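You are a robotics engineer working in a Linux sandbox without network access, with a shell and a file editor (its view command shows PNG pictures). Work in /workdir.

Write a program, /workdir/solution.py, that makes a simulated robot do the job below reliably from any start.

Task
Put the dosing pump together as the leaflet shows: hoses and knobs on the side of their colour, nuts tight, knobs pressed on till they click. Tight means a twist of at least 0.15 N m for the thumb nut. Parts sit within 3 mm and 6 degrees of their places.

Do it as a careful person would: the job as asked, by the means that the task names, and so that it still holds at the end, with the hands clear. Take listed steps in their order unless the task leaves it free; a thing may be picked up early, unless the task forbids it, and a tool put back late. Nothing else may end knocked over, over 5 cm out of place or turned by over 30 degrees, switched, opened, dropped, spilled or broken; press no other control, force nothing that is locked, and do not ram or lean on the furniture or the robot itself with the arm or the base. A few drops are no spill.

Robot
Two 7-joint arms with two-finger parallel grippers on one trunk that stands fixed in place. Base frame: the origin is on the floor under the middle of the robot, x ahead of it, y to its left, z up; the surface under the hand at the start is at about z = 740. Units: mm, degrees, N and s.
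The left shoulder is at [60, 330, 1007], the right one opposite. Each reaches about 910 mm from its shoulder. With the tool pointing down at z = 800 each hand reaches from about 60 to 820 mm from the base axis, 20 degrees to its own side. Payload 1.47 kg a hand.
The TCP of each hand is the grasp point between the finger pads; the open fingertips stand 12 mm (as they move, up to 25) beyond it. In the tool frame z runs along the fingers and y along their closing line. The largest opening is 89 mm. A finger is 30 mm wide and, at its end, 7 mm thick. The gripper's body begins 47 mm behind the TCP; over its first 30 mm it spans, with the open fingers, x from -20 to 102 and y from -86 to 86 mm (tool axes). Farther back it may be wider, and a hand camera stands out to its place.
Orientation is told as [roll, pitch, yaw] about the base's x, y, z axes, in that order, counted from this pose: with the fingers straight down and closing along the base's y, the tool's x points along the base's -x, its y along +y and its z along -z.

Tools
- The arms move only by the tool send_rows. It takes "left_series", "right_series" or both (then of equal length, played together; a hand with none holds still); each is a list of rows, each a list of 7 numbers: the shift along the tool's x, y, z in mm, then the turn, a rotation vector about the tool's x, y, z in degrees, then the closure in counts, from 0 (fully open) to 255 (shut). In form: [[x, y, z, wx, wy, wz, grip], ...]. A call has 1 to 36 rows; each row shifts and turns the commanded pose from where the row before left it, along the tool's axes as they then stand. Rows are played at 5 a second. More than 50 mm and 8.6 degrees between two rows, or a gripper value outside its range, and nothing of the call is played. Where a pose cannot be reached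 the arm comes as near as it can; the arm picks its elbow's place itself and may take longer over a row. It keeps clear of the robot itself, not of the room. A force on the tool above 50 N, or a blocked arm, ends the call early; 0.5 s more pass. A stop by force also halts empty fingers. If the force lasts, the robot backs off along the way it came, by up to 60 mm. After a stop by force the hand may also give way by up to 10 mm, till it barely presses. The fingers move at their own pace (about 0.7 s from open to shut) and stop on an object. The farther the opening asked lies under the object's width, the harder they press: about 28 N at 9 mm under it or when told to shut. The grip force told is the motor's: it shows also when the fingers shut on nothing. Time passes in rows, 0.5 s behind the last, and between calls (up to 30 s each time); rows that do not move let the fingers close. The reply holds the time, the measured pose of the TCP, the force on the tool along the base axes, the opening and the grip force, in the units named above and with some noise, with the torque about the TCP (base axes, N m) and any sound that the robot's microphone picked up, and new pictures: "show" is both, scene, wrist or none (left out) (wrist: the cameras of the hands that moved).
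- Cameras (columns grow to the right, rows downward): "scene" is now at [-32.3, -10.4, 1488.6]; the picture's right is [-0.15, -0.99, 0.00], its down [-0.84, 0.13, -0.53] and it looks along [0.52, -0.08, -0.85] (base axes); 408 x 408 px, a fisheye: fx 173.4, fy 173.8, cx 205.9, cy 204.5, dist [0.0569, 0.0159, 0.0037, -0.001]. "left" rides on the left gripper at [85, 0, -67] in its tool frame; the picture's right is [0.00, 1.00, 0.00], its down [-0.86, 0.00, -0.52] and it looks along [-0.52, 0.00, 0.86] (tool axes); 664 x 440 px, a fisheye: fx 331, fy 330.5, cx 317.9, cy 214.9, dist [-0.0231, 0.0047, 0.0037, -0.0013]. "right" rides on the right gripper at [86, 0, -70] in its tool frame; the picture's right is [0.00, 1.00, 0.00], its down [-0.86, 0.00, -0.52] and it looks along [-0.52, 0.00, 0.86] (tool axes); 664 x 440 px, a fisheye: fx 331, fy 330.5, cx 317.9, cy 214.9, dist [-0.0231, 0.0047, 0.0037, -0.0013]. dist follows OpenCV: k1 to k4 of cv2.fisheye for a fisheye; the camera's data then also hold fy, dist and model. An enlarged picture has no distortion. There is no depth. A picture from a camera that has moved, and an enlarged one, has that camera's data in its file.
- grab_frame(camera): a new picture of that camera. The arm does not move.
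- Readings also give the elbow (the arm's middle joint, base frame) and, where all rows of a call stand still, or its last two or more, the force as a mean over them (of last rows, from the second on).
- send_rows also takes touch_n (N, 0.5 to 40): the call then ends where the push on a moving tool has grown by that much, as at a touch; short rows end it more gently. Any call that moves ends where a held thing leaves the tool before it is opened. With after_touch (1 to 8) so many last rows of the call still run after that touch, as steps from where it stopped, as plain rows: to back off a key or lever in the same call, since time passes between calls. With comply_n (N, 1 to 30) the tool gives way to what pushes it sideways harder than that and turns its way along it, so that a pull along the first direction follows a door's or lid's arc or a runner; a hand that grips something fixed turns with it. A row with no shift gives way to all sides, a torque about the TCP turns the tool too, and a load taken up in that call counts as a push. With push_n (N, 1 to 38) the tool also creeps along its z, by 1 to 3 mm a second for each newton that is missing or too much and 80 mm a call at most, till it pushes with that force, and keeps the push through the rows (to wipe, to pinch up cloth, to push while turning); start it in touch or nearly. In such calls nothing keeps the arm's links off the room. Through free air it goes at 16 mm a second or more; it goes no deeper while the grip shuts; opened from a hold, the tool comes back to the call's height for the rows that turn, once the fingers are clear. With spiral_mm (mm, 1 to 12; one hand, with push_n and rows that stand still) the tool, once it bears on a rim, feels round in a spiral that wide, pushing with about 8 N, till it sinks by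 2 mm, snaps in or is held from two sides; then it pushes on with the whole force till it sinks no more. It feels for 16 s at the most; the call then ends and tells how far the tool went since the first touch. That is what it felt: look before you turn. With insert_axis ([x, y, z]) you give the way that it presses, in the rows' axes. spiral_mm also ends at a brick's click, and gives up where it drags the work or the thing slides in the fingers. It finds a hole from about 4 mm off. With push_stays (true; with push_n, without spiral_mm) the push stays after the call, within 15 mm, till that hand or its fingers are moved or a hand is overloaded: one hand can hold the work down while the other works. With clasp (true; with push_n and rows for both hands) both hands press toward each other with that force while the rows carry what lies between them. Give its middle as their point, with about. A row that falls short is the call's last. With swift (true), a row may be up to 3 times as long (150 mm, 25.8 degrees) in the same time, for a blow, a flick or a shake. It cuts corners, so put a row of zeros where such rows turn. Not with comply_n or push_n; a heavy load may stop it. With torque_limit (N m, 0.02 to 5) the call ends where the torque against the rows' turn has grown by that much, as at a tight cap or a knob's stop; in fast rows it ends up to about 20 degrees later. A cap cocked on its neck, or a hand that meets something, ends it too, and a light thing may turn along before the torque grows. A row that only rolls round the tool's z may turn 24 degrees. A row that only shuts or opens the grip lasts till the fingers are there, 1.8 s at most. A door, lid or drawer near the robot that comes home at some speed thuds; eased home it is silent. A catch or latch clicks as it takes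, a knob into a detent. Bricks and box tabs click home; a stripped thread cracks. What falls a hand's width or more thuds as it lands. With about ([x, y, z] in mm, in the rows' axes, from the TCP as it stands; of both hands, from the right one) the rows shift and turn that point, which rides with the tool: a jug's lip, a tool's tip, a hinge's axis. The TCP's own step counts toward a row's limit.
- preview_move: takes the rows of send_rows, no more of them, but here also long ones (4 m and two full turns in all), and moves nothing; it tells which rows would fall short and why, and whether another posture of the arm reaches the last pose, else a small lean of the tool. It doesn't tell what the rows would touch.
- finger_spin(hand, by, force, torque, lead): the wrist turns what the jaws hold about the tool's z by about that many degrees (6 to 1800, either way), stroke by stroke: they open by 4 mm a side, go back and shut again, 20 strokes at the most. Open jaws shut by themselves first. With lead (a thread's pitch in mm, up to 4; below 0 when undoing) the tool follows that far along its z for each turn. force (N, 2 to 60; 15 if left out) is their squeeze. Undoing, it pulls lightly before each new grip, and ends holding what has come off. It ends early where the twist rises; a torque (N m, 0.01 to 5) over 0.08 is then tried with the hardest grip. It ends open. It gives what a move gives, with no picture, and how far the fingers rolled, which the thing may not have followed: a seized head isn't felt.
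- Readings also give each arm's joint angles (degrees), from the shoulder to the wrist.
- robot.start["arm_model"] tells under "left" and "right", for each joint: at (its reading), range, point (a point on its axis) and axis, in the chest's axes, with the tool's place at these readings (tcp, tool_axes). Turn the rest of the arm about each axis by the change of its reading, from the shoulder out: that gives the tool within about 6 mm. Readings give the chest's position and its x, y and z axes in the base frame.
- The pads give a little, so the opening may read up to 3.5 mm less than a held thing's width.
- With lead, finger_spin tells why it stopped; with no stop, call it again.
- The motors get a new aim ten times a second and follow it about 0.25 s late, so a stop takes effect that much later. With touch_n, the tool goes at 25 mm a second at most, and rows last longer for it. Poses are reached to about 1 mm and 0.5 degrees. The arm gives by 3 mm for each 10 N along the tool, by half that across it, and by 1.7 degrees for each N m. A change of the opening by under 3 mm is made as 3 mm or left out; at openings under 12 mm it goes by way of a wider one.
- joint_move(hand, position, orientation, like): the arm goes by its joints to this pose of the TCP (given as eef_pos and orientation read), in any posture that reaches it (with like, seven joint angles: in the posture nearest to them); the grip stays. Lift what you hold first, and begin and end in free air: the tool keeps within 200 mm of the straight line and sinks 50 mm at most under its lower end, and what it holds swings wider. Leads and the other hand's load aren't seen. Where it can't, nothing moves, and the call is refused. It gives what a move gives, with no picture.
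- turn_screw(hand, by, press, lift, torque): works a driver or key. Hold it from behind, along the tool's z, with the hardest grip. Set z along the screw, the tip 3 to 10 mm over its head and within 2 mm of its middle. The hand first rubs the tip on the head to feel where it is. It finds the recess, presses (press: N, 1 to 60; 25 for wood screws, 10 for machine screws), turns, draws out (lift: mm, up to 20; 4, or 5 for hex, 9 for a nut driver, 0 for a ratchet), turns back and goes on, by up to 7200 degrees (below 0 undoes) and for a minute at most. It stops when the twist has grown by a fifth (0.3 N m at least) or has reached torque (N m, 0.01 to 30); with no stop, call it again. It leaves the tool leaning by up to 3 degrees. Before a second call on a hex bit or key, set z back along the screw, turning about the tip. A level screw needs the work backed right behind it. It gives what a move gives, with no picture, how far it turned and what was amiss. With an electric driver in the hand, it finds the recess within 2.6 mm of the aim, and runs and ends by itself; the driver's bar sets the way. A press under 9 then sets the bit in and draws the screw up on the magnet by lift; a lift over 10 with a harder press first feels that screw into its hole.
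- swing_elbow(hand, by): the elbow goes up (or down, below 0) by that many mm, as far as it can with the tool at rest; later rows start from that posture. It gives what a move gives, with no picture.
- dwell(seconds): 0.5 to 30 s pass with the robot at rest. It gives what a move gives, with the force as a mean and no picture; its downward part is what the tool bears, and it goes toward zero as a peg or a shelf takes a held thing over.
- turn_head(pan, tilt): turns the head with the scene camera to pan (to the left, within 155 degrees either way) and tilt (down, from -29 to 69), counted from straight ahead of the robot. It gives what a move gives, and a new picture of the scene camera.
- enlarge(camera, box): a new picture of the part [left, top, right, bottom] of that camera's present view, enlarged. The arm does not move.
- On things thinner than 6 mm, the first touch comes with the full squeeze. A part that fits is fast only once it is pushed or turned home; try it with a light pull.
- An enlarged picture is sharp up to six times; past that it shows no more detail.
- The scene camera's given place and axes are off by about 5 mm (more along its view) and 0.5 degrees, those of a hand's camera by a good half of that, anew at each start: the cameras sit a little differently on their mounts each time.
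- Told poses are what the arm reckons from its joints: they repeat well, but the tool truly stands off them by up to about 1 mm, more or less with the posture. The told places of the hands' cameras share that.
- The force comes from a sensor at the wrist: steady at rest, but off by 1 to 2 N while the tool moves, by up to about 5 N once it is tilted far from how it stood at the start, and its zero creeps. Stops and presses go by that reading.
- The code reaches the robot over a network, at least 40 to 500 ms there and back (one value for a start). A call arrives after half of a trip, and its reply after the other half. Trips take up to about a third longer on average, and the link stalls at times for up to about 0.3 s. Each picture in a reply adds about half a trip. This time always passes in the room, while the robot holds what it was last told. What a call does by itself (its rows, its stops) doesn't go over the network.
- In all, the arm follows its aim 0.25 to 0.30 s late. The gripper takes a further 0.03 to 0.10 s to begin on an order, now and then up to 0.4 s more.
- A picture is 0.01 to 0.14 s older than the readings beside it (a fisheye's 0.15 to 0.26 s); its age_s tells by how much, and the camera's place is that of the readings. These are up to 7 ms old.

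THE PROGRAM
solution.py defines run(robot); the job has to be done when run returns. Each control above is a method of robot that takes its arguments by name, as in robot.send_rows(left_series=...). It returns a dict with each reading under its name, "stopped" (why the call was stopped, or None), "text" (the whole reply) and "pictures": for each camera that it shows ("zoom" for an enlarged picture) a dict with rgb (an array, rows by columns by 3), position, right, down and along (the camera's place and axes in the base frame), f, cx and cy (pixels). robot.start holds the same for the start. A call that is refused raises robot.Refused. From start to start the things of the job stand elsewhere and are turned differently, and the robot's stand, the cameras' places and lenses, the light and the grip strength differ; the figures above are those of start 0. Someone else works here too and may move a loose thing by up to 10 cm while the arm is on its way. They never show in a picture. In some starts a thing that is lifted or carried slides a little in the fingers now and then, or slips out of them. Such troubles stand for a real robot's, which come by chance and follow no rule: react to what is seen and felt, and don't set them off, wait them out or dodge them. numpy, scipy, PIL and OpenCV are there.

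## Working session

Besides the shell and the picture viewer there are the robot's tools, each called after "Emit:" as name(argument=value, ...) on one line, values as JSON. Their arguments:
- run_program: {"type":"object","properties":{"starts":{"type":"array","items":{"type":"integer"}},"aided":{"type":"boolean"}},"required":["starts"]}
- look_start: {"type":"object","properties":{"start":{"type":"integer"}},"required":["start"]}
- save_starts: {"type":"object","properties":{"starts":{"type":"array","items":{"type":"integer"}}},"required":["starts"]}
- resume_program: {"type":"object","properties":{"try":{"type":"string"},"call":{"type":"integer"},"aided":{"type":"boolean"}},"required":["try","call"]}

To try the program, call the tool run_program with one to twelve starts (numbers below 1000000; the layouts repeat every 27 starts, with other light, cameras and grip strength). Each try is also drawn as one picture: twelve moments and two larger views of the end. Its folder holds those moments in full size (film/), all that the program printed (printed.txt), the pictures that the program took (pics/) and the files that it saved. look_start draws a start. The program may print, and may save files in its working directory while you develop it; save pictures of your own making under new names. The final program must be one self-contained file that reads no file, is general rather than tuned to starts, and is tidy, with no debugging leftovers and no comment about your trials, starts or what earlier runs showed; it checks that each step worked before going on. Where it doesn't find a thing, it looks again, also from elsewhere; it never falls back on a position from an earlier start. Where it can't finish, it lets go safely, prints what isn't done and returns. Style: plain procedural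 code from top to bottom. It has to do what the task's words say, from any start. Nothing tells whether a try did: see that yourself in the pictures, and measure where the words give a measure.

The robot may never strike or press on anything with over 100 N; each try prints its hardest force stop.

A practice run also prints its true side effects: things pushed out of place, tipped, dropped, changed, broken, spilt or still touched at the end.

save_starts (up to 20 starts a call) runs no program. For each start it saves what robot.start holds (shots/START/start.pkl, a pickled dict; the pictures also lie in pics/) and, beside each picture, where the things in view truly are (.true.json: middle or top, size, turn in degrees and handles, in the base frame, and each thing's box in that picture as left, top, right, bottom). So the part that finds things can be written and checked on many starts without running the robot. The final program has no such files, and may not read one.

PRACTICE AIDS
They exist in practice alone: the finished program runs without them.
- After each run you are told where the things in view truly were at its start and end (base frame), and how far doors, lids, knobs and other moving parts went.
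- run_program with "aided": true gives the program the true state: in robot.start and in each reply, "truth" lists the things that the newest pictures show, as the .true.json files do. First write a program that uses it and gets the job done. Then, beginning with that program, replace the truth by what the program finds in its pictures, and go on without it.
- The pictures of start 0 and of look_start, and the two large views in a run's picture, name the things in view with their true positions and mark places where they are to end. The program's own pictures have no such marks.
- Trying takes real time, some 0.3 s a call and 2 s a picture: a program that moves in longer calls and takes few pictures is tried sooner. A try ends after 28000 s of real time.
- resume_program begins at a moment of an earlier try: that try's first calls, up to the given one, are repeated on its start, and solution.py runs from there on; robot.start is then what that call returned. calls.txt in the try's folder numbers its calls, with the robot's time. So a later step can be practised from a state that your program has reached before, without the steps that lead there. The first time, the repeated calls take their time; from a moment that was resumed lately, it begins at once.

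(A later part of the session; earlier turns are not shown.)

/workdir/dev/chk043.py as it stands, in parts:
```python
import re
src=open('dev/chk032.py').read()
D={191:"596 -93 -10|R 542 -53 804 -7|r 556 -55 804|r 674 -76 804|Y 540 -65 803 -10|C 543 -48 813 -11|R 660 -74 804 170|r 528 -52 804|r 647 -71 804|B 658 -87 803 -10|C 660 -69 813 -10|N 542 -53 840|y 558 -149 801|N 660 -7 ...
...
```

View /workdir/runs/043_start214/film.png

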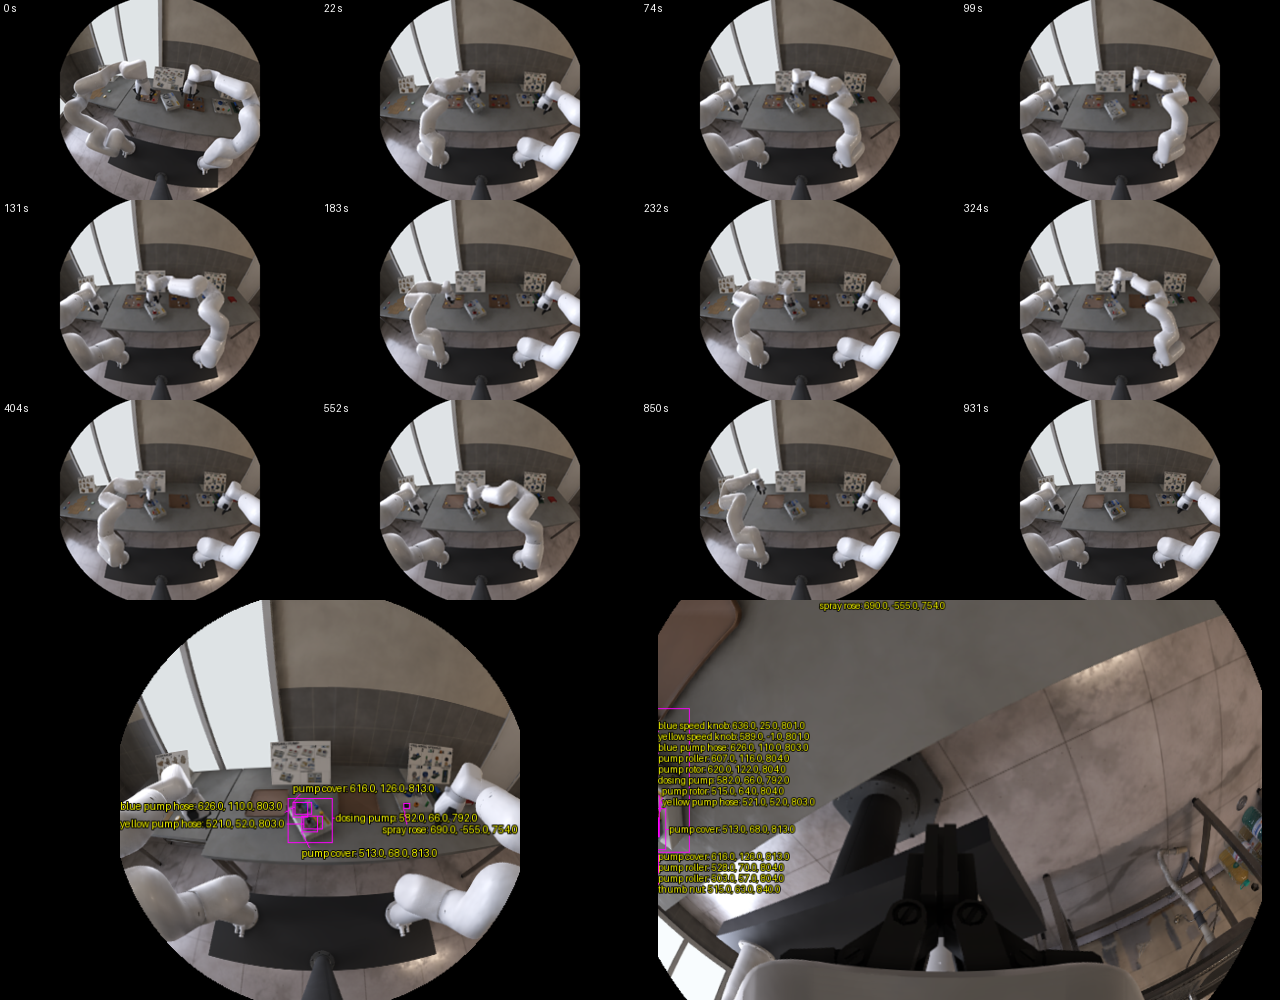

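Emit:
run_program(starts=[202,203,204,205,206,208,209,210,211,212,213,228])

```text
start 202: the program ran to its end; ended at 1062 s after 458 calls; force stops 0; side effects: none; picture: runs/044_start202/film.png
truly, at the start (base frame, mm): dosing pump middle [561.0, -56.0, 792.0], turned 166.0 degrees; pump rotor middle [515.0, 170.0, 756.0], turned -90.0 degrees; pump roller middle [495.0, 235.0, 753.0], turned -90.0 degrees; pump roller middle [545.0, 235.0, 753.0], turned -90.0 degrees; yellow pump hose middle [632.0, 185.0, 755.0], turned -90.0 degrees; pump cover middle [635.0, 300.0, 765.0], turned -90.0 degrees; pump rotor middle [524.0, -246.0, 756.0], turned -96.0 degrees; pump roller middle [497.0, -308.0, 753.0], turned -96.0 degrees; pump roller middle [547.0, -313.0, 753.0], turned -96.0 degrees; blue pump hose middle [639.0, -273.0, 755.0], turned -96.0 degrees; pump cover middle [630.0, -388.0, 765.0], turned -96.0 degrees; thumb nut middle [500.0, 285.0, 750.0], turned -90.0 degrees; yellow speed knob middle [535.0, 335.0, 753.0], turned -90.0 degrees; thumb nut middle [497.0, -358.0, 750.0], turned -96.0 degrees; blue speed knob middle [527.0, -412.0, 753.0], turned -96.0 degrees; brown detergent tray middle [580.0, 245.0, 746.0], turned -90.0 degrees
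truly, at the end (base frame, mm): dosing pump middle [556.0, -59.0, 792.0], turned 167.0 degrees; pump rotor middle [608.0, -101.0, 804.0], turned 168.0 degrees; pump roller middle [505.0, -79.0, 804.0], turned -81.0 degrees; pump roller middle [477.0, -73.0, 804.0], turned -81.0 degrees; yellow pump hose middle [611.0, -89.0, 803.0], turned 168.0 degrees; pump cover middle [490.0, -79.0, 813.0], turned 168.0 degrees; pump rotor middle [491.0, -76.0, 804.0], turned 167.0 degrees; pump roller middle [622.0, -104.0, 804.0], turned -108.0 degrees; pump roller middle [594.0, -98.0, 804.0], turned 71.0 degrees; blue pump hose middle [494.0, -63.0, 803.0], turned 167.0 degrees; pump cover middle [606.0, -107.0, 813.0], turned 168.0 degrees; thumb nut middle [491.0, -75.0, 840.0], turned -156.0 degrees; yellow speed knob middle [595.0, -4.0, 801.0], turned -102.0 degrees; thumb nut middle [608.0, -101.0, 840.0], turned -84.0 degrees; blue speed knob middle [543.0, 7.0, 801.0], turned -69.0 degrees; spray rose middle [540.0, -655.0, 754.0], turned -90.0 degrees
The pump is put together.

start 203: the program ran to its end; ended at 910 s after 450 calls; force stops 0; side effects: none; picture: runs/044_start203/film.png
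truly, at the start (base frame, mm): dosing pump middle [511.0, -89.0, 792.0], turned -19.0 degrees; pump rotor middle [515.0, 120.0, 756.0], turned -90.0 degrees; pump roller middle [495.0, 185.0, 753.0], turned -90.0 degrees; pump roller middle [545.0, 185.0, 753.0], turned -90.0 degrees; yellow pump hose middle [632.0, 135.0, 755.0], turned -90.0 degrees; pump cover middle [635.0, 250.0, 765.0], turned -90.0 degrees; pump rotor middle [527.0, -296.0, 756.0], turned -100.0 degrees; pump roller middle [496.0, -356.0, 753.0], turned -100.0 degrees; pump roller middle [546.0, -365.0, 753.0], turned -100.0 degrees; blue pump hose middle [640.0, -331.0, 755.0], turned -100.0 degrees; pump cover middle [623.0, -445.0, 765.0], turned -100.0 degrees; thumb nut middle [500.0, 235.0, 750.0], turned -90.0 degrees; yellow speed knob middle [535.0, 285.0, 753.0], turned -90.0 degrees; thumb nut middle [493.0, -407.0, 750.0], turned -100.0 degrees; blue speed knob middle [519.0, -462.0, 753.0], turned -100.0 degrees; brown detergent tray middle [580.0, 195.0, 746.0], turned -90.0 degrees
truly, at the end (base frame, mm): dosing pump middle [508.0, -88.0, 792.0], turned -19.0 degrees; pump rotor middle [462.0, -40.0, 804.0], turned -19.0 degrees; pump roller middle [475.0, -45.0, 804.0], turned -87.0 degrees; pump roller middle [562.0, -73.0, 804.0], turned -88.0 degrees; yellow pump hose middle [457.0, -52.0, 803.0], turned -18.0 degrees; pump cover middle [576.0, -74.0, 813.0], turned -17.0 degrees; pump rotor middle [575.0, -78.0, 804.0], turned 161.0 degrees; pump roller middle [588.0, -83.0, 804.0], turned -119.0 degrees; pump roller middle [449.0, -36.0, 804.0], turned 61.0 degrees; blue pump hose middle [571.0, -90.0, 803.0], turned -18.0 degrees; pump cover middle [463.0,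 -36.0, 813.0], turned -18.0 degrees; thumb nut middle [575.0, -78.0, 840.0], turned -123.0 degrees; yellow speed knob middle [463.0, -138.0, 801.0], turned -128.0 degrees; thumb nut middle [461.0, -40.0, 840.0], turned -73.0 degrees; blue speed knob middle [514.0, -155.0, 801.0], turned -78.0 degrees; brown rinse aid tray middle [578.0, -381.0, 746.0], turned -100.0 degrees
The pump is put together.

start 204: the program ran to its end; ended at 975 s after 451 calls; force stops 0; side effects: none; picture: runs/044_start204/film.png
truly, at the start (base frame, mm): dosing pump middle [652.0, 12.0, 792.0], turned 29.0 degrees; pump rotor middle [565.0, 220.0, 756.0], turned -90.0 degrees; pump roller middle [545.0, 285.0, 753.0], turned -90.0 degrees; pump roller middle [595.0, 285.0, 753.0], turned -90.0 degrees; yellow pump hose middle [682.0, 235.0, 755.0], turned -90.0 degrees; pump cover middle [685.0, 350.0, 765.0], turned -90.0 degrees; pump rotor middle [562.0, -216.0, 756.0], turned -87.0 degrees; pump roller middle [545.0, -282.0, 753.0], turned -87.0 degrees; pump roller middle [595.0, -280.0, 753.0], turned -87.0 degrees; blue pump hose middle [680.0, -226.0, 755.0], turned -87.0 degrees; pump cover middle [687.0, -341.0, 765.0], turned -87.0 degrees; thumb nut middle [550.0, 335.0, 750.0], turned -90.0 degrees; yellow speed knob middle [585.0, 385.0, 753.0], turned -90.0 degrees; thumb nut middle [552.0, -332.0, 750.0], turned -87.0 degrees; blue speed knob middle [589.0, -380.0, 753.0], turned -87.0 degrees; brown rinse aid tray middle [630.0, -288.0, 746.0], turned -87.0 degrees
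truly, at the end (base frame, mm): dosing pump middle [651.0, 13.0, 792.0], turned 29.0 degrees; pump rotor middle [689.0, 68.0, 804.0], turned 30.0 degrees; pump roller middle [677.0, 61.0, 804.0], turned 120.0 degrees; pump roller middle [702.0, 75.0, 804.0], turned -61.0 degrees; yellow pump hose middle [591.0, -1.0, 803.0], turned 29.0 degrees; pump cover middle [686.0, 72.0, 813.0], turned 29.0 degrees; pump rotor middle [584.0, 10.0, 804.0], turned -154.0 degrees; pump roller middle [597.0, 16.0, 804.0], turned -39.0 degrees; pump roller middle [572.0, 4.0, 804.0], turned -64.0 degrees; blue pump hose middle [695.0, 57.0, 803.0], turned 29.0 degrees; pump cover middle [582.0, 14.0, 813.0], turned 29.0 degrees; thumb nut middle [689.0, 68.0, 840.0], turned -126.0 degrees; yellow speed knob middle [658.0, -55.0, 801.0], turned -120.0 degrees; thumb nut middle [584.0, 10.0, 840.0], turned -73.0 degrees; blue speed knob middle [705.0, -28.0, 801.0], turned -77.0 degrees; spray rose middle [590.0, -605.0, 754.0], turned -90.0 degrees
The pump is put together.

start 205: the program ran to its end; ended at 902 s after 449 calls; force stops 0; side effects: none; picture: runs/044_start205/film.png
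truly, at the start (base frame, mm): dosing pump middle [541.0, -14.0, 792.0], turned 161.0 degrees; pump rotor middle [525.0, 221.0, 756.0], turned -85.0 degrees; pump roller middle [500.0, 284.0, 753.0], turned -85.0 degrees; pump roller middle [550.0, 288.0, 753.0], turned -85.0 degrees; yellow pump hose middle [641.0, 245.0, 755.0], turned -85.0 degrees; pump cover middle [634.0, 360.0, 765.0], turned -85.0 degrees; pump rotor middle [533.0, -212.0, 756.0], turned -99.0 degrees; pump roller middle [503.0, -273.0, 753.0], turned -99.0 degrees; pump roller middle [552.0, -281.0, 753.0], turned -99.0 degrees; blue pump hose middle [646.0, -245.0, 755.0], turned -99.0 degrees; pump cover middle [631.0, -359.0, 765.0], turned -99.0 degrees; thumb nut middle [501.0, 334.0, 750.0], turned -85.0 degrees; yellow speed knob middle [532.0, 387.0, 753.0], turned -85.0 degrees; thumb nut middle [500.0, -323.0, 750.0], turned -99.0 degrees; blue speed knob middle [527.0, -378.0, 753.0], turned -99.0 degrees; brown detergent tray middle [584.0, 301.0, 746.0], turned -85.0 degrees
truly, at the end (base frame, mm): dosing pump middle [541.0, -14.0, 792.0], turned 161.0 degrees; pump rotor middle [474.0, -23.0, 804.0], turned -20.0 degrees; pump roller middle [488.0, -27.0, 804.0], turned -106.0 degrees; pump roller middle [575.0, -57.0, 804.0], turned -104.0 degrees; yellow pump hose middle [592.0, -49.0, 803.0], turned 162.0 degrees; pump cover middle [474.0, -28.0, 813.0], turned 161.0 degrees; pump rotor middle [588.0, -61.0, 804.0], turned 161.0 degrees; pump roller middle [601.0, -65.0, 804.0], turned -118.0 degrees; pump roller middle [461.0, -18.0, 804.0], turned 61.0 degrees; blue pump hose middle [478.0, -11.0, 803.0], turned 161.0 degrees; pump cover middle [587.0, -66.0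, 813.0], turned 163.0 degrees; thumb nut middle [474.0, -23.0, 840.0], turned -160.0 degrees; yellow speed knob middle [586.0, 36.0, 801.0], turned -103.0 degrees; thumb nut middle [588.0, -61.0, 840.0], turned -100.0 degrees; blue speed knob middle [535.0, 54.0, 801.0], turned -138.0 degrees; spray rose middle [540.0, -605.0, 754.0], turned -90.0 degrees
The pump is put together.

start 206: the program ran to its end; ended at 946 s after 460 calls; force stops 0; side effects: none; picture: runs/044_start206/film.png
truly, at the start (base frame, mm): dosing pump middle [591.0, -80.0, 792.0], turned 16.0 degrees; pump rotor middle [565.0, 125.0, 756.0], turned -91.0 degrees; pump roller middle [546.0, 190.0, 753.0], turned -91.0 degrees; pump roller middle [596.0, 189.0, 753.0], turned -91.0 degrees; yellow pump hose middle [682.0, 137.0, 755.0], turned -91.0 degrees; pump cover middle [687.0, 252.0, 765.0], turned -91.0 degrees; pump rotor middle [559.0, -314.0, 756.0], turned -86.0 degrees; pump roller middle [543.0, -380.0, 753.0], turned -86.0 degrees; pump roller middle [593.0, -377.0, 753.0], turned -86.0 degrees; blue pump hose middle [677.0, -322.0, 755.0], turned -86.0 degrees; pump cover middle [687.0, -436.0, 765.0], turned -86.0 degrees; thumb nut middle [552.0, 240.0, 750.0], turned -91.0 degrees; yellow speed knob middle [588.0, 289.0, 753.0], turned -91.0 degrees; thumb nut middle [551.0, -429.0, 750.0], turned -86.0 degrees; blue speed knob middle [589.0, -477.0, 753.0], turned -86.0 degrees; brown detergent tray middle [631.0, 198.0, 746.0], turned -91.0 degrees
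truly, at the end (base frame, mm): dosing pump middle [587.0, -82.0, 792.0], turned 15.0 degrees; pump rotor middle [637.0, -37.0, 804.0], turned -165.0 degrees; pump roller middle [624.0, -42.0, 804.0], turned 124.0 degrees; pump roller middle [509.0, -73.0, 804.0], turned 125.0 degrees; yellow pump hose middle [525.0, -81.0, 803.0], turned 15.0 degrees; pump cover middle [520.0, -65.0, 813.0], turned 15.0 degrees; pump rotor middle [522.0, -69.0, 804.0], turned -165.0 degrees; pump roller middle [650.0, -34.0, 804.0], turned -71.0 degrees; pump roller middle [535.0, -65.0, 804.0], turned -62.0 degrees; blue pump hose middle [640.0, -49.0, 803.0], turned 15.0 degrees; pump cover middle [635.0, -32.0, 813.0], turned 17.0 degrees; thumb nut middle [521.0, -69.0, 840.0], turned -133.0 degrees; yellow speed knob middle [577.0, -149.0, 801.0], turned -135.0 degrees; thumb nut middle [637.0, -37.0, 840.0], turned -48.0 degrees; blue speed knob middle [629.0, -135.0, 801.0], turned -47.0 degrees; brown rinse aid tray middle [628.0, -385.0, 746.0], turned -86.0 degrees
A roller could not be taken where it was last seen.
The pump is put together.

start 208: the program ran to its end; ended at 979 s after 458 calls; force stops 0; side effects: none; picture: runs/044_start208/film.png
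truly, at the start (base frame, mm): dosing pump middle [591.0, -146.0, 792.0], turned 164.0 degrees; pump rotor middle [568.0, 81.0, 756.0], turned -93.0 degrees; pump roller middle [552.0, 147.0, 753.0], turned -93.0 degrees; pump roller middle [602.0, 145.0, 753.0], turned -93.0 degrees; yellow pump hose middle [686.0, 90.0, 755.0], turned -93.0 degrees; pump cover middle [695.0, 205.0, 765.0], turned -93.0 degrees; pump rotor middle [578.0, -359.0, 756.0], turned -99.0 degrees; pump roller middle [549.0, -420.0, 753.0], turned -99.0 degrees; pump roller middle [598.0, -428.0, 753.0], turned -99.0 degrees; blue pump hose middle [692.0, -392.0, 755.0], turned -99.0 degrees; pump cover middle [677.0, -506.0, 765.0], turned -99.0 degrees; thumb nut middle [559.0, 197.0, 750.0], turned -93.0 degrees; yellow speed knob middle [597.0, 245.0, 753.0], turned -93.0 degrees; thumb nut middle [546.0, -470.0, 750.0], turned -99.0 degrees; blue speed knob middle [573.0, -525.0, 753.0], turned -99.0 degrees; brown detergent tray middle [637.0, 153.0, 746.0], turned -93.0 degrees
truly, at the end (base frame, mm): dosing pump middle [590.0, -146.0, 792.0], turned 164.0 degrees; pump rotor middle [640.0, -191.0, 804.0], turned 165.0 degrees; pump roller middle [626.0, -187.0, 804.0], turned 173.0 degrees; pump roller middle [511.0, -154.0, 804.0], turned -87.0 degrees; yellow pump hose middle [643.0, -179.0, 803.0], turned 164.0 degrees; pump cover middle [523.0, -163.0, 813.0], turned 164.0 degrees; pump rotor middle [524.0, -159.0, 804.0], turned 163.0 degrees; pump roller middle [653.0, -194.0, 804.0], turned -94.0 degrees; pump roller middle [538.0, -162.0, 804.0], turned -94.0 degrees; blue pump hose middle [527.0, -147.0, 803.0], turned 164.0 degrees; pump cover middle [638.0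, -196.0, 813.0], turned 163.0 degrees; thumb nut middle [524.0, -159.0, 840.0], turned -145.0 degrees; yellow speed knob middle [633.0, -94.0, 801.0], turned -149.0 degrees; thumb nut middle [639.0, -191.0, 840.0], turned -69.0 degrees; blue speed knob middle [581.0, -79.0, 801.0], turned -76.0 degrees; brown rinse aid tray middle [631.0, -443.0, 746.0], turned -99.0 degrees
The pump is put together.

start 209: the program ran to its end; ended at 1014 s after 461 calls; force stops 0; side effects: none; picture: runs/044_start209/film.png
truly, at the start (base frame, mm): dosing pump middle [510.0, -88.0, 792.0], turned -82.0 degrees; pump rotor middle [519.0, 127.0, 756.0], turned -92.0 degrees; pump roller middle [501.0, 192.0, 753.0], turned -92.0 degrees; pump roller middle [551.0, 191.0, 753.0], turned -92.0 degrees; yellow pump hose middle [637.0, 138.0, 755.0], turned -92.0 degrees; pump cover middle [643.0, 253.0, 765.0], turned -92.0 degrees; pump rotor middle [510.0, -308.0, 756.0], turned -85.0 degrees; pump roller middle [496.0, -375.0, 753.0], turned -85.0 degrees; pump roller middle [546.0, -370.0, 753.0], turned -85.0 degrees; blue pump hose middle [628.0, -312.0, 755.0], turned -85.0 degrees; pump cover middle [642.0, -426.0, 765.0], turned -85.0 degrees; thumb nut middle [508.0, 242.0, 750.0], turned -92.0 degrees; yellow speed knob middle [544.0, 291.0, 753.0], turned -92.0 degrees; thumb nut middle [506.0, -424.0, 750.0], turned -85.0 degrees; blue speed knob middle [546.0, -471.0, 753.0], turned -85.0 degrees; brown rinse aid tray middle [582.0, -377.0, 746.0], turned -85.0 degrees
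truly, at the end (base frame, mm): dosing pump middle [508.0, -88.0, 792.0], turned -83.0 degrees; pump rotor middle [530.0, -25.0, 804.0], turned -83.0 degrees; pump roller middle [543.0, -130.0, 804.0], turned -55.0 degrees; pump roller middle [532.0, -39.0, 804.0], turned -153.0 degrees; yellow pump hose middle [517.0, -26.0, 803.0], turned -83.0 degrees; pump cover middle [535.0, -24.0, 813.0], turned -82.0 degrees; pump rotor middle [545.0, -143.0, 804.0], turned 98.0 degrees; pump roller middle [528.0, -11.0, 804.0], turned 13.0 degrees; pump roller middle [547.0, -157.0, 804.0], turned -132.0 degrees; blue pump hose middle [533.0, -145.0, 803.0], turned -83.0 degrees; pump cover middle [550.0, -142.0, 813.0], turned -82.0 degrees; thumb nut middle [530.0, -24.0, 840.0], turned -112.0 degrees; yellow speed knob middle [443.0, -69.0, 801.0], turned -154.0 degrees; thumb nut middle [545.0, -143.0, 840.0], turned -67.0 degrees; blue speed knob middle [450.0, -122.0, 801.0], turned -52.0 degrees; brown rinse aid tray middle [582.0, -377.0, 746.0], turned -85.0 degrees
The pump is put together.

start 210: the program ran to its end; ended at 921 s after 460 calls; force stops 0; side effects: none; picture: runs/044_start210/film.png
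truly, at the start (base frame, mm): dosing pump middle [534.0, 53.0, 792.0], turned 174.0 degrees; pump rotor middle [528.0, 266.0, 756.0], turned -84.0 degrees; pump roller middle [502.0, 328.0, 753.0], turned -84.0 degrees; pump roller middle [551.0, 333.0, 753.0], turned -84.0 degrees; yellow pump hose middle [644.0, 293.0, 755.0], turned -84.0 degrees; pump cover middle [634.0, 408.0, 765.0], turned -84.0 degrees; pump rotor middle [521.0, -163.0, 756.0], turned -91.0 degrees; pump roller middle [500.0, -227.0, 753.0], turned -91.0 degrees; pump roller middle [550.0, -228.0, 753.0], turned -91.0 degrees; blue pump hose middle [638.0, -180.0, 755.0], turned -91.0 degrees; pump cover middle [638.0, -295.0, 765.0], turned -91.0 degrees; thumb nut middle [501.0, 378.0, 750.0], turned -84.0 degrees; yellow speed knob middle [531.0, 432.0, 753.0], turned -84.0 degrees; thumb nut middle [504.0, -277.0, 750.0], turned -91.0 degrees; blue speed knob middle [537.0, -328.0, 753.0], turned -91.0 degrees; brown detergent tray middle [585.0, 347.0, 746.0], turned -84.0 degrees
truly, at the end (base frame, mm): dosing pump middle [530.0, 53.0, 792.0], turned 174.0 degrees; pump rotor middle [586.0, 17.0, 804.0], turned -7.0 degrees; pump roller middle [600.0, 15.0, 804.0], turned -90.0 degrees; pump roller middle [481.0, 29.0, 804.0], turned -90.0 degrees; yellow pump hose middle [588.0, 29.0, 803.0], turned 174.0 degrees; pump cover middle [467.0, 25.0, 813.0], turned 174.0 degrees; pump rotor middle [467.0, 30.0, 804.0], turned -6.0 degrees; pump roller middle [573.0, 19.0, 804.0], turned 61.0 degrees; pump roller middle [453.0, 32.0, 804.0], turned 62.0 degrees; blue pump hose middle [468.0, 43.0, 803.0], turned 174.0 degrees; pump cover middle [586.0, 12.0, 813.0], turned 175.0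 degrees; thumb nut middle [467.0, 30.0, 840.0], turned -146.0 degrees; yellow speed knob middle [563.0, 112.0, 801.0], turned -108.0 degrees; thumb nut middle [586.0, 17.0, 840.0], turned -77.0 degrees; blue speed knob middle [510.0, 118.0, 801.0], turned -58.0 degrees; spray rose middle [540.0, -555.0, 754.0], turned -90.0 degrees
A hose could not be taken where it was last seen.
The pump is put together.

start 211: the program ran to its end; ended at 904 s after 449 calls; force stops 0; side effects: none; picture: runs/044_start211/film.png
truly, at the start (base frame, mm): dosing pump middle [567.0, 51.0, 792.0], turned 76.0 degrees; pump rotor middle [561.0, 281.0, 756.0], turned -94.0 degrees; pump roller middle [545.0, 347.0, 753.0], turned -94.0 degrees; pump roller middle [595.0, 344.0, 753.0], turned -94.0 degrees; yellow pump hose middle [679.0, 289.0, 755.0], turned -94.0 degrees; pump cover middle [689.0, 403.0, 765.0], turned -94.0 degrees; pump rotor middle [565.0, -150.0, 756.0], turned -90.0 degrees; pump roller middle [545.0, -215.0, 753.0], turned -90.0 degrees; pump roller middle [595.0, -215.0, 753.0], turned -90.0 degrees; blue pump hose middle [682.0, -165.0, 755.0], turned -90.0 degrees; pump cover middle [685.0, -280.0, 765.0], turned -90.0 degrees; thumb nut middle [553.0, 397.0, 750.0], turned -94.0 degrees; yellow speed knob middle [591.0, 445.0, 753.0], turned -94.0 degrees; thumb nut middle [550.0, -265.0, 750.0], turned -90.0 degrees; blue speed knob middle [585.0, -315.0, 753.0], turned -90.0 degrees; brown rinse aid tray middle [630.0, -225.0, 746.0], turned -90.0 degrees
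truly, at the end (base frame, mm): dosing pump middle [566.0, 51.0, 792.0], turned 76.0 degrees; pump rotor middle [522.0, 0.0, 804.0], turned -104.0 degrees; pump roller middle [519.0, -13.0, 804.0], turned 122.0 degrees; pump roller middle [548.0, 103.0, 804.0], turned 142.0 degrees; yellow pump hose middle [535.0, -3.0, 803.0], turned 76.0 degrees; pump cover middle [517.0, 1.0, 813.0], turned 78.0 degrees; pump rotor middle [551.0, 116.0, 804.0], turned 77.0 degrees; pump roller middle [526.0, 14.0, 804.0], turned -40.0 degrees; pump roller middle [554.0, 130.0, 804.0], turned -34.0 degrees; blue pump hose middle [563.0, 114.0, 803.0], turned 76.0 degrees; pump cover middle [546.0, 117.0, 813.0], turned 77.0 degrees; thumb nut middle [551.0, 116.0, 840.0], turned -132.0 degrees; yellow speed knob middle [620.0, 10.0, 801.0], turned -136.0 degrees; thumb nut middle [522.0, 0.0, 840.0], turned -89.0 degrees; blue speed knob middle [632.0, 63.0, 801.0], turned -73.0 degrees; spray rose middle [590.0, -555.0, 754.0], turned -90.0 degrees
The pump is put together.

start 212: the program ran to its end; ended at 922 s after 451 calls; force stops 0; side effects: none; picture: runs/044_start212/film.png
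truly, at the start (base frame, mm): dosing pump middle [592.0, 7.0, 792.0], turned -56.0 degrees; pump rotor middle [577.0, 235.0, 756.0], turned -84.0 degrees; pump roller middle [550.0, 298.0, 753.0], turned -84.0 degrees; pump roller middle [600.0, 303.0, 753.0], turned -84.0 degrees; yellow pump hose middle [692.0, 262.0, 755.0], turned -84.0 degrees; pump cover middle [683.0, 376.0, 765.0], turned -84.0 degrees; pump rotor middle [565.0, -200.0, 756.0], turned -90.0 degrees; pump roller middle [545.0, -265.0, 753.0], turned -90.0 degrees; pump roller middle [595.0, -265.0, 753.0], turned -90.0 degrees; blue pump hose middle [682.0, -215.0, 755.0], turned -90.0 degrees; pump cover middle [685.0, -330.0, 765.0], turned -90.0 degrees; thumb nut middle [551.0, 348.0, 750.0], turned -84.0 degrees; yellow speed knob middle [580.0, 401.0, 753.0], turned -84.0 degrees; thumb nut middle [550.0, -315.0, 750.0], turned -90.0 degrees; blue speed knob middle [585.0, -365.0, 753.0], turned -90.0 degrees; brown detergent tray middle [634.0, 316.0, 746.0], turned -84.0 degrees
truly, at the end (base frame, mm): dosing pump middle [590.0, 5.0, 792.0], turned -58.0 degrees; pump rotor middle [584.0, 72.0, 804.0], turned -57.0 degrees; pump roller middle [592.0, 60.0, 804.0], turned -141.0 degrees; pump roller middle [576.0, 83.0, 804.0], turned -141.0 degrees; yellow pump hose middle [573.0, 65.0, 803.0], turned -58.0 degrees; pump cover middle [588.0, 74.0, 813.0], turned -57.0 degrees; pump rotor middle [648.0, -29.0, 804.0], turned -57.0 degrees; pump roller middle [656.0, -40.0, 804.0], turned -146.0 degrees; pump roller middle [641.0, -17.0, 804.0], turned 32.0 degrees; blue pump hose middle [637.0, -36.0, 803.0], turned -57.0 degrees; pump cover middle [653.0, -27.0, 813.0],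 turned -57.0 degrees; thumb nut middle [583.0, 72.0, 840.0], turned -140.0 degrees; yellow speed knob middle [523.0, -5.0, 801.0], turned -121.0 degrees; thumb nut middle [648.0, -29.0, 840.0], turned -66.0 degrees; blue speed knob middle [552.0, -51.0, 801.0], turned -47.0 degrees; spray rose middle [590.0, -605.0, 754.0], turned -90.0 degrees
The pump is put together.

start 213: the program ran to its end; ended at 957 s after 459 calls; force stops 0; side effects: none; picture: runs/044_start213/film.png
truly, at the start (base frame, mm): dosing pump middle [565.0, 2.0, 792.0], turned 27.0 degrees; pump rotor middle [578.0, 228.0, 756.0], turned -84.0 degrees; pump roller middle [551.0, 290.0, 753.0], turned -84.0 degrees; pump roller middle [601.0, 296.0, 753.0], turned -84.0 degrees; yellow pump hose middle [693.0, 256.0, 755.0], turned -84.0 degrees; pump cover middle [683.0, 370.0, 765.0], turned -84.0 degrees; pump rotor middle [565.0, -215.0, 756.0], turned -85.0 degrees; pump roller middle [551.0, -281.0, 753.0], turned -85.0 degrees; pump roller middle [601.0, -277.0, 753.0], turned -85.0 degrees; blue pump hose middle [683.0, -219.0, 755.0], turned -85.0 degrees; pump cover middle [696.0, -333.0, 765.0], turned -85.0 degrees; thumb nut middle [551.0, 341.0, 750.0], turned -84.0 degrees; yellow speed knob middle [580.0, 394.0, 753.0], turned -84.0 degrees; thumb nut middle [561.0, -331.0, 750.0], turned -85.0 degrees; blue speed knob middle [600.0, -377.0, 753.0], turned -85.0 degrees; brown detergent tray middle [634.0, 310.0, 746.0], turned -84.0 degrees
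truly, at the end (base frame, mm): dosing pump middle [564.0, 1.0, 792.0], turned 28.0 degrees; pump rotor middle [603.0, 55.0, 804.0], turned 28.0 degrees; pump roller middle [615.0, 61.0, 804.0], turned -56.0 degrees; pump roller middle [485.0, -6.0, 804.0], turned 125.0 degrees; yellow pump hose middle [503.0, -11.0, 803.0], turned 28.0 degrees; pump cover middle [601.0, 60.0, 813.0], turned 27.0 degrees; pump rotor middle [497.0, 0.0, 804.0], turned 28.0 degrees; pump roller middle [510.0, 7.0, 804.0], turned -56.0 degrees; pump roller middle [590.0, 48.0, 804.0], turned -56.0 degrees; blue pump hose middle [609.0, 45.0, 803.0], turned 28.0 degrees; pump cover middle [495.0, 5.0, 813.0], turned 28.0 degrees; thumb nut middle [603.0, 56.0, 840.0], turned -128.0 degrees; yellow speed knob middle [569.0, -66.0, 801.0], turned -115.0 degrees; thumb nut middle [497.0, 0.0, 840.0], turned -51.0 degrees; blue speed knob middle [616.0, -41.0, 801.0], turned -77.0 degrees; spray rose middle [590.0, -605.0, 754.0], turned -90.0 degrees
A rotor could not be taken where it was last seen.
The pump is put together.

start 228: the program ran to its end; ended at 1045 s after 492 calls; force stops 0; side effects: none; picture: runs/044_start228/film.png
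truly, at the start (base frame, mm): dosing pump middle [733.0, -89.0, 792.0], turned -92.0 degrees; pump rotor middle [665.0, 120.0, 756.0], turned -90.0 degrees; pump roller middle [645.0, 185.0, 753.0], turned -90.0 degrees; pump roller middle [695.0, 185.0, 753.0], turned -90.0 degrees; yellow pump hose middle [782.0, 135.0, 755.0], turned -90.0 degrees; pump cover middle [785.0, 250.0, 765.0], turned -90.0 degrees; pump rotor middle [667.0, -309.0, 756.0], turned -86.0 degrees; pump roller middle [653.0, -375.0, 753.0], turned -86.0 degrees; pump roller middle [702.0, -372.0, 753.0], turned -86.0 degrees; blue pump hose middle [786.0, -315.0, 755.0], turned -86.0 degrees; pump cover middle [797.0, -429.0, 765.0], turned -86.0 degrees; thumb nut middle [650.0, 235.0, 750.0], turned -90.0 degrees; yellow speed knob middle [685.0, 285.0, 753.0], turned -90.0 degrees; thumb nut middle [661.0, -425.0, 750.0], turned -86.0 degrees; blue speed knob middle [700.0, -472.0, 753.0], turned -86.0 degrees
truly, at the end (base frame, mm): dosing pump middle [610.0, -93.0, 792.0], turned -92.0 degrees; pump rotor middle [642.0, -34.0, 804.0], turned -93.0 degrees; pump roller middle [642.0, -48.0, 804.0], turned -161.0 degrees; pump roller middle [643.0, -21.0, 804.0], turned 20.0 degrees; yellow pump hose middle [630.0, -33.0, 803.0], turned -92.0 degrees; pump cover middle [647.0, -35.0, 813.0], turned -92.0 degrees; pump rotor middle [638.0, -154.0, 804.0], turned -92.0 degrees; pump roller middle [637.0, -167.0, 804.0], turned -178.0 degrees; pump roller middle [638.0, -139.0, 804.0], turned 2.0 degrees; blue pump hose middle [625.0, -153.0, 803.0], turned -92.0 degrees; pump cover middle [642.0, -154.0, 813.0], turned -92.0 degrees; thumb nut middle [642.0, -34.0, 840.0],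 turned -137.0 degrees; yellow speed knob middle [549.0, -63.0, 801.0], turned -122.0 degrees; thumb nut middle [637.0, -154.0, 840.0], turned -93.0 degrees; blue speed knob middle [547.0, -117.0, 801.0], turned -58.0 degrees
A rotor could not be taken where it was last seen.
The pump is put together.
```

```bash
cd /workdir; cat > dev/chk044.py <<'EOF'
import re
src=open('dev/chk032.py').read()
D={202:"556 -59 167|R 608 -101 804 168|r 505 -79 804|r 477 -73 804|Y 611 -89 803 168|C 490 -79 813 168|R 491 -76 804 167|r 622 -104 804|r 594 -98 804|B 494 -63 803 167|C 606 -107 813 168|N 491 -75 840|y 595 -4 801|N 608 -101 840|b 543 7 801",
203:"508 -88 -19|R 462 -40 804 -19|r 475 -45 804|r 562 -73 804|Y 457 -52 803 -18|C 576 -74 813 -17|R 575 -78 804 161|r 588 -83 804|r 449 -36 804|B 571 -90 803 -18|C 463 -36 813 -18|N 575 -78 840|y 463 -138 801|N 461 -40 840|b 514 -155 801",
204:"651 13 29|R 689 68 804 30|r 677 61 804|r 702 75 804|Y 591 -1 803 29|C 686 72 813 29|R 584 10 804 -154|r 597 16 804|r 572 4 804|B 695 57 803 29|C 582 14 813 29|N 689 68 840|y 658 -55 801|N 584 10 840|b 705 -28 801",
205:"541 -14 161|R 474 -23 804 -20|r 488 -27 804|r 575 -57 804|Y 592 -49 803 162|C 474 -28 813 161|R 588 -61 804 161|r 601 -65 804|r 461 -18 804|B 478 -11 803 161|C 587 -66 813 163|N 474 -23 840|y 586 36 801|N 588 -61 840|b 535 54 801",
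206:"587 -82 15|R 637 -37 804 -165|r 624 -42 804|r 509 -73 804|Y 525 -81 803 15|C 520 -65 813 15|R 522 -69 804 -165|r 650 -34 804|r 535 -65 804|B 640 -49 803 15|C 635 -32 813 17|N 521 -69 840|y 577 -149 801|N 637 -37 840|b 629 -135 801",
208:"590 -146 164|R 640 -191 804 165|r 626 -187 804|r 511 -154 804|Y 643 -179 803 164|C 523 -163 813 164|R 524 -159 804 163|r 653 -194 804|r 538 -162 804|B 527 -147 803 164|C 638 -196 813 163|N 524 -159 840|y 633 -94 801|N 639 -191 840|b 581 -79 801",
209:"508 -88 -83|R 530 -25 804 -83|r 543 -130 804|r 532 -39 804|Y 517 -26 803 -83|C 535 -24 813 -82|R 545 -143 804 98|r 528 -11 804|r 547 -157 804|B 533 -145 803 -83|C 550 -142 813 -82|N 530 -24 840|y 443 -69 801|N 545 -143 840|b 450 -122 801",
210:"530 53 174|R 586 17 804 -7|r 600 15 804|r 481 29 804|Y 588 29 803 174|C 467 25 813 174|R 467 30 804 -6|r 573 19 804|r 453 32 804|B 468 43 803 174|C 586 12 813 175|N 467 30 840|y 563 112 801|N 586 17 840|b 510 118 801",
211:"566 51 76|R 522 0 804 -104|r 519 -13 804|r 548 103 804|Y 535 -3 803 76|C 517 1 813 78|R 551 116 804 77|r 526 14 804|r 554 130 804|B 563 114 803 76|C 546 117 813 77|N 551 116 840|y 620 10 801|N 522 0 840|b 632 63 801",
212:"590 5 -58|R 584 72 804 -57|r 592 60 804|r 576 83 804|Y 573 65 803 -58|C 588 74 813 -57|R 648 -29 804 -57|r 656 -40 804|r 641 -17 804|B 637 -36 803 -57|C 653 -27 813 -57|N 583 72 840|y 523 -5 801|N 648 -29 840|b 552 -51 801",
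213:"564 1 28|R 603 55 804 28|r 615 61 804|r 485 -6 804|Y 503 -11 803 28|C 601 60 813 27|R 497 0 804 28|r 510 7 804|r 590 48 804|B 609 45 803 28|C 495 5 813 28|N 603 56 840|y 569 -66 801|N 497 0 840|b 616 -41 801",
228:"610 -93 -92|R 642 -34 804 -93|r 642 -48 804|r 643 -21 804|Y 630 -33 803 -92|C 647 -35 813 -92|R 638 -154 804 -92|r 637 -167 804|r 638 -139 804|B 625 -153 803 -92|C 642 -154 813 -92|N 642 -34 840|y 549 -63 801|N 637 -154 840|b 547 -117 801"}
import numpy as np
exec(src[src.index("G={"):])
EOF
python dev/chk044.py; cmp solution.py old5/final_043.py && cmp solution.py runs/044_start228/solution.py && echo same; cat runs/04[34]_start*/printed.txt | sort | uniq -c; grep -nE "open\(|pickle|truth|note\(|imwrite" solution.py
```

```text
202 listed 14 distinct seats 14 worst mm 1.4 y worst deg 1.0 Y
203 listed 14 distinct seats 14 worst mm 1.8 r worst deg 2.0 C
204 listed 14 distinct seats 14 worst mm 1.2 r worst deg 3.0 R
205 listed 14 distinct seats 14 worst mm 1.5 r worst deg 2.0 C
206 listed 14 distinct seats 14 worst mm 1.5 r worst deg 2.0 C
208 listed 14 distinct seats 14 worst mm 1.2 r worst deg 1.0 R
209 listed 14 distinct seats 14 worst mm 1.3 Y worst deg 1.0 R
210 listed 14 distinct seats 14 worst mm 1.4 B worst deg 1.0 R
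211 listed 14 distinct seats 14 worst mm 1.1 b worst deg 2.0 C
212 listed 14 distinct seats 14 worst mm 2.3 r worst deg 1.0 R
213 listed 14 distinct seats 14 worst mm 1.3 r worst deg 1.0 C
228 listed 14 distinct seats 14 worst mm 1.1 r worst deg 1.0 R
same
      2 A hose could not be taken where it was last seen.
      7 A roller could not be taken where it was last seen.
      4 A rotor could not be taken where it was last seen.
     24 The pump is put together.
```

```bash
cd /workdir; ls runs | sed 's/_start.*//' | sort | uniq -c | tr '\n' ' '; echo; for d in runs/0*_start*; do s=${d##*start}; case $s in ''|*[!0-9]*) continue;; esac; if [ $s -ge 27 ] && [ -f $d/printed.txt ]; then t=$(tail -1 $d/printed.txt | cut -c1-110); case "$t" in "The pump is put together.") ;; *) echo "$d: $t";; esac; fi; done; ls -d runs/*start127* runs/*start165* runs/*start187*; ls runs | sed 's/.*_start//' | awk '$1>=100' | sort -n | uniq -d
```

```text
      1 002       1 004       1 005       1 006       1 007       1 008       1 009       1 010       3 011      12 012      12 013       4 014       8 015       1 016       8 017      12 018       1 019       1 020       1 021       1 022       1 023       1 024      12 025      12 026       5 027       8 028       1 029       1 030       1 031      12 032      12 033       1 034       1 035      12 036      12 037       1 038       8 039       2 040       8 041       6 042      12 043      12 044 
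runs/012_start31: [477]    down [-0.  1. 21.] yaw -79 tilt 0 open 21.6 at [535.0, -416.0, 756.0]
runs/012_start38: [392]    down [-0. -1. 21.] yaw -79 tilt 0 open 21.6 at [521.0, -409.0, 756.0]
runs/013_start28: 
runs/013_start29: 
runs/013_start33: 
runs/013_start36: 
runs/014_start54: ValueError: The truth value of an array with more than one element is ambiguous. Use a.any() or a.all()
runs/014_start66: ValueError: The truth value of an array with more than one element is ambiguous. Use a.any() or a.all()
runs/014_start69: ValueError: The truth value of an array with more than one element is ambiguous. Use a.any() or a.all()
runs/014_start79: ValueError: The truth value of an array with more than one element is ambiguous. Use a.any() or a.all()
runs/015_start55: Stopped: a hose would not go to its seat. Not fitted: hose, cover, cover, nut, nut, knob, knob
runs/016_start79: 
runs/017_start94: Stopped: a knob would not go to its seat. Not fitted: knob
runs/018_start127: Stopped: not found: cover. Not fitted: cover, nut, nut, knob, knob
runs/019_start127: 547.2 [690.1, 205.7, 938.6] 0.0 22.6 [0.2, -0.5, -0.2] None [] [('pump cover', [523.0, 235.0, 764.0], -78.0), 
runs/020_start127: 558.3 [690.0, 206.1, 939.3] 20.0 28.1 None [] [([695.0, 206.0, 904.0], -93.0)]
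runs/021_start127: 544.8 [690.1, 205.8, 937.5] 20.0 27.8  [] [([695.0, 206.0, 903.0], -93.0)]
runs/022_start127: 557.0 [689.8, 206.5, 939.9] 20.0 27.8  [] [([694.0, 206.0, 904.0], -93.0)]
runs/023_start127:    top 701.0 939.6 20.0  [5.2, -0.4, -37.6] -93.0
runs/024_start127: 543.5 [690.3, 205.8, 939.6] 20.0 27.5  [] [([695.0, 205.0, 903.0], -93.0)]
runs/025_start60: Stopped: a roller would not go to its seat. Not fitted: roller, roller, roller, hose, hose, cover, cover, nut,
runs/027_start126: 
runs/027_start129: 
runs/027_start56: 
runs/027_start68: TypeError: 'NoneType' object is not subscriptable
runs/027_start70: 
runs/033_start165: Stopped: no hand can bring a nut to its seat. Not fitted: nut, knob, knob
runs/034_start165: later None None None None None None [('over', [550.0, -97.0, 813.0], 0), (' nut', [498.0, 287.0, 750.0], 0), (
runs/035_start165: up 607.6 [549.8, -100.5, 889.8] 32.0 [-0.1, -0.2, -0.2] [('pump', [593.0, -48.0, 792.0], 0), (' nut', [551.0, 
runs/037_start187: Stopped: no hand can bring a cover to its seat. Not fitted: cover, nut, nut, knob, knob
runs/040_start127: Stopped: no hand can bring a roller to its seat. Not fitted: roller, hose, hose, cover, cover, nut, nut, knob,
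runs/018_start127
runs/019_start127
runs/020_start127
runs/021_start127
runs/022_start127
runs/023_start127
runs/024_start127
runs/033_start165
runs/034_start165
runs/035_start165
runs/036_start165
runs/037_start187
runs/040_start127
runs/040_start187
126
127
129
165
187
```

```bash
cd /workdir; for d in runs/002* runs/00[4-9]* runs/010*; do echo "$d lines=$(wc -l < $d/solution.py) calls=$(wc -l < $d/calls.txt) truth=$(grep -c truth $d/solution.py)"; done; cmp solution.py old5/final_043.py && echo final-in-place
```

```text
runs/002_start1 lines= calls= truth=
runs/004_start0 lines=14 calls=7 truth=0
runs/005_start0 lines=39 calls=10 truth=0
runs/006_start0 lines=78 calls=86 truth=0
runs/007_start0 lines=78 calls=58 truth=1
runs/008_start12 lines=68 calls=11 truth=1
runs/009_start5 lines=460 calls=52 truth=1
runs/010_start5 lines=736 calls=174 truth=3
final-in-placebash: runs/002_start1/solution.py: No such file or directory
bash: runs/002_start1/calls.txt: No such file or directory
grep: runs/002_start1/solution.py: No such file or directory
```

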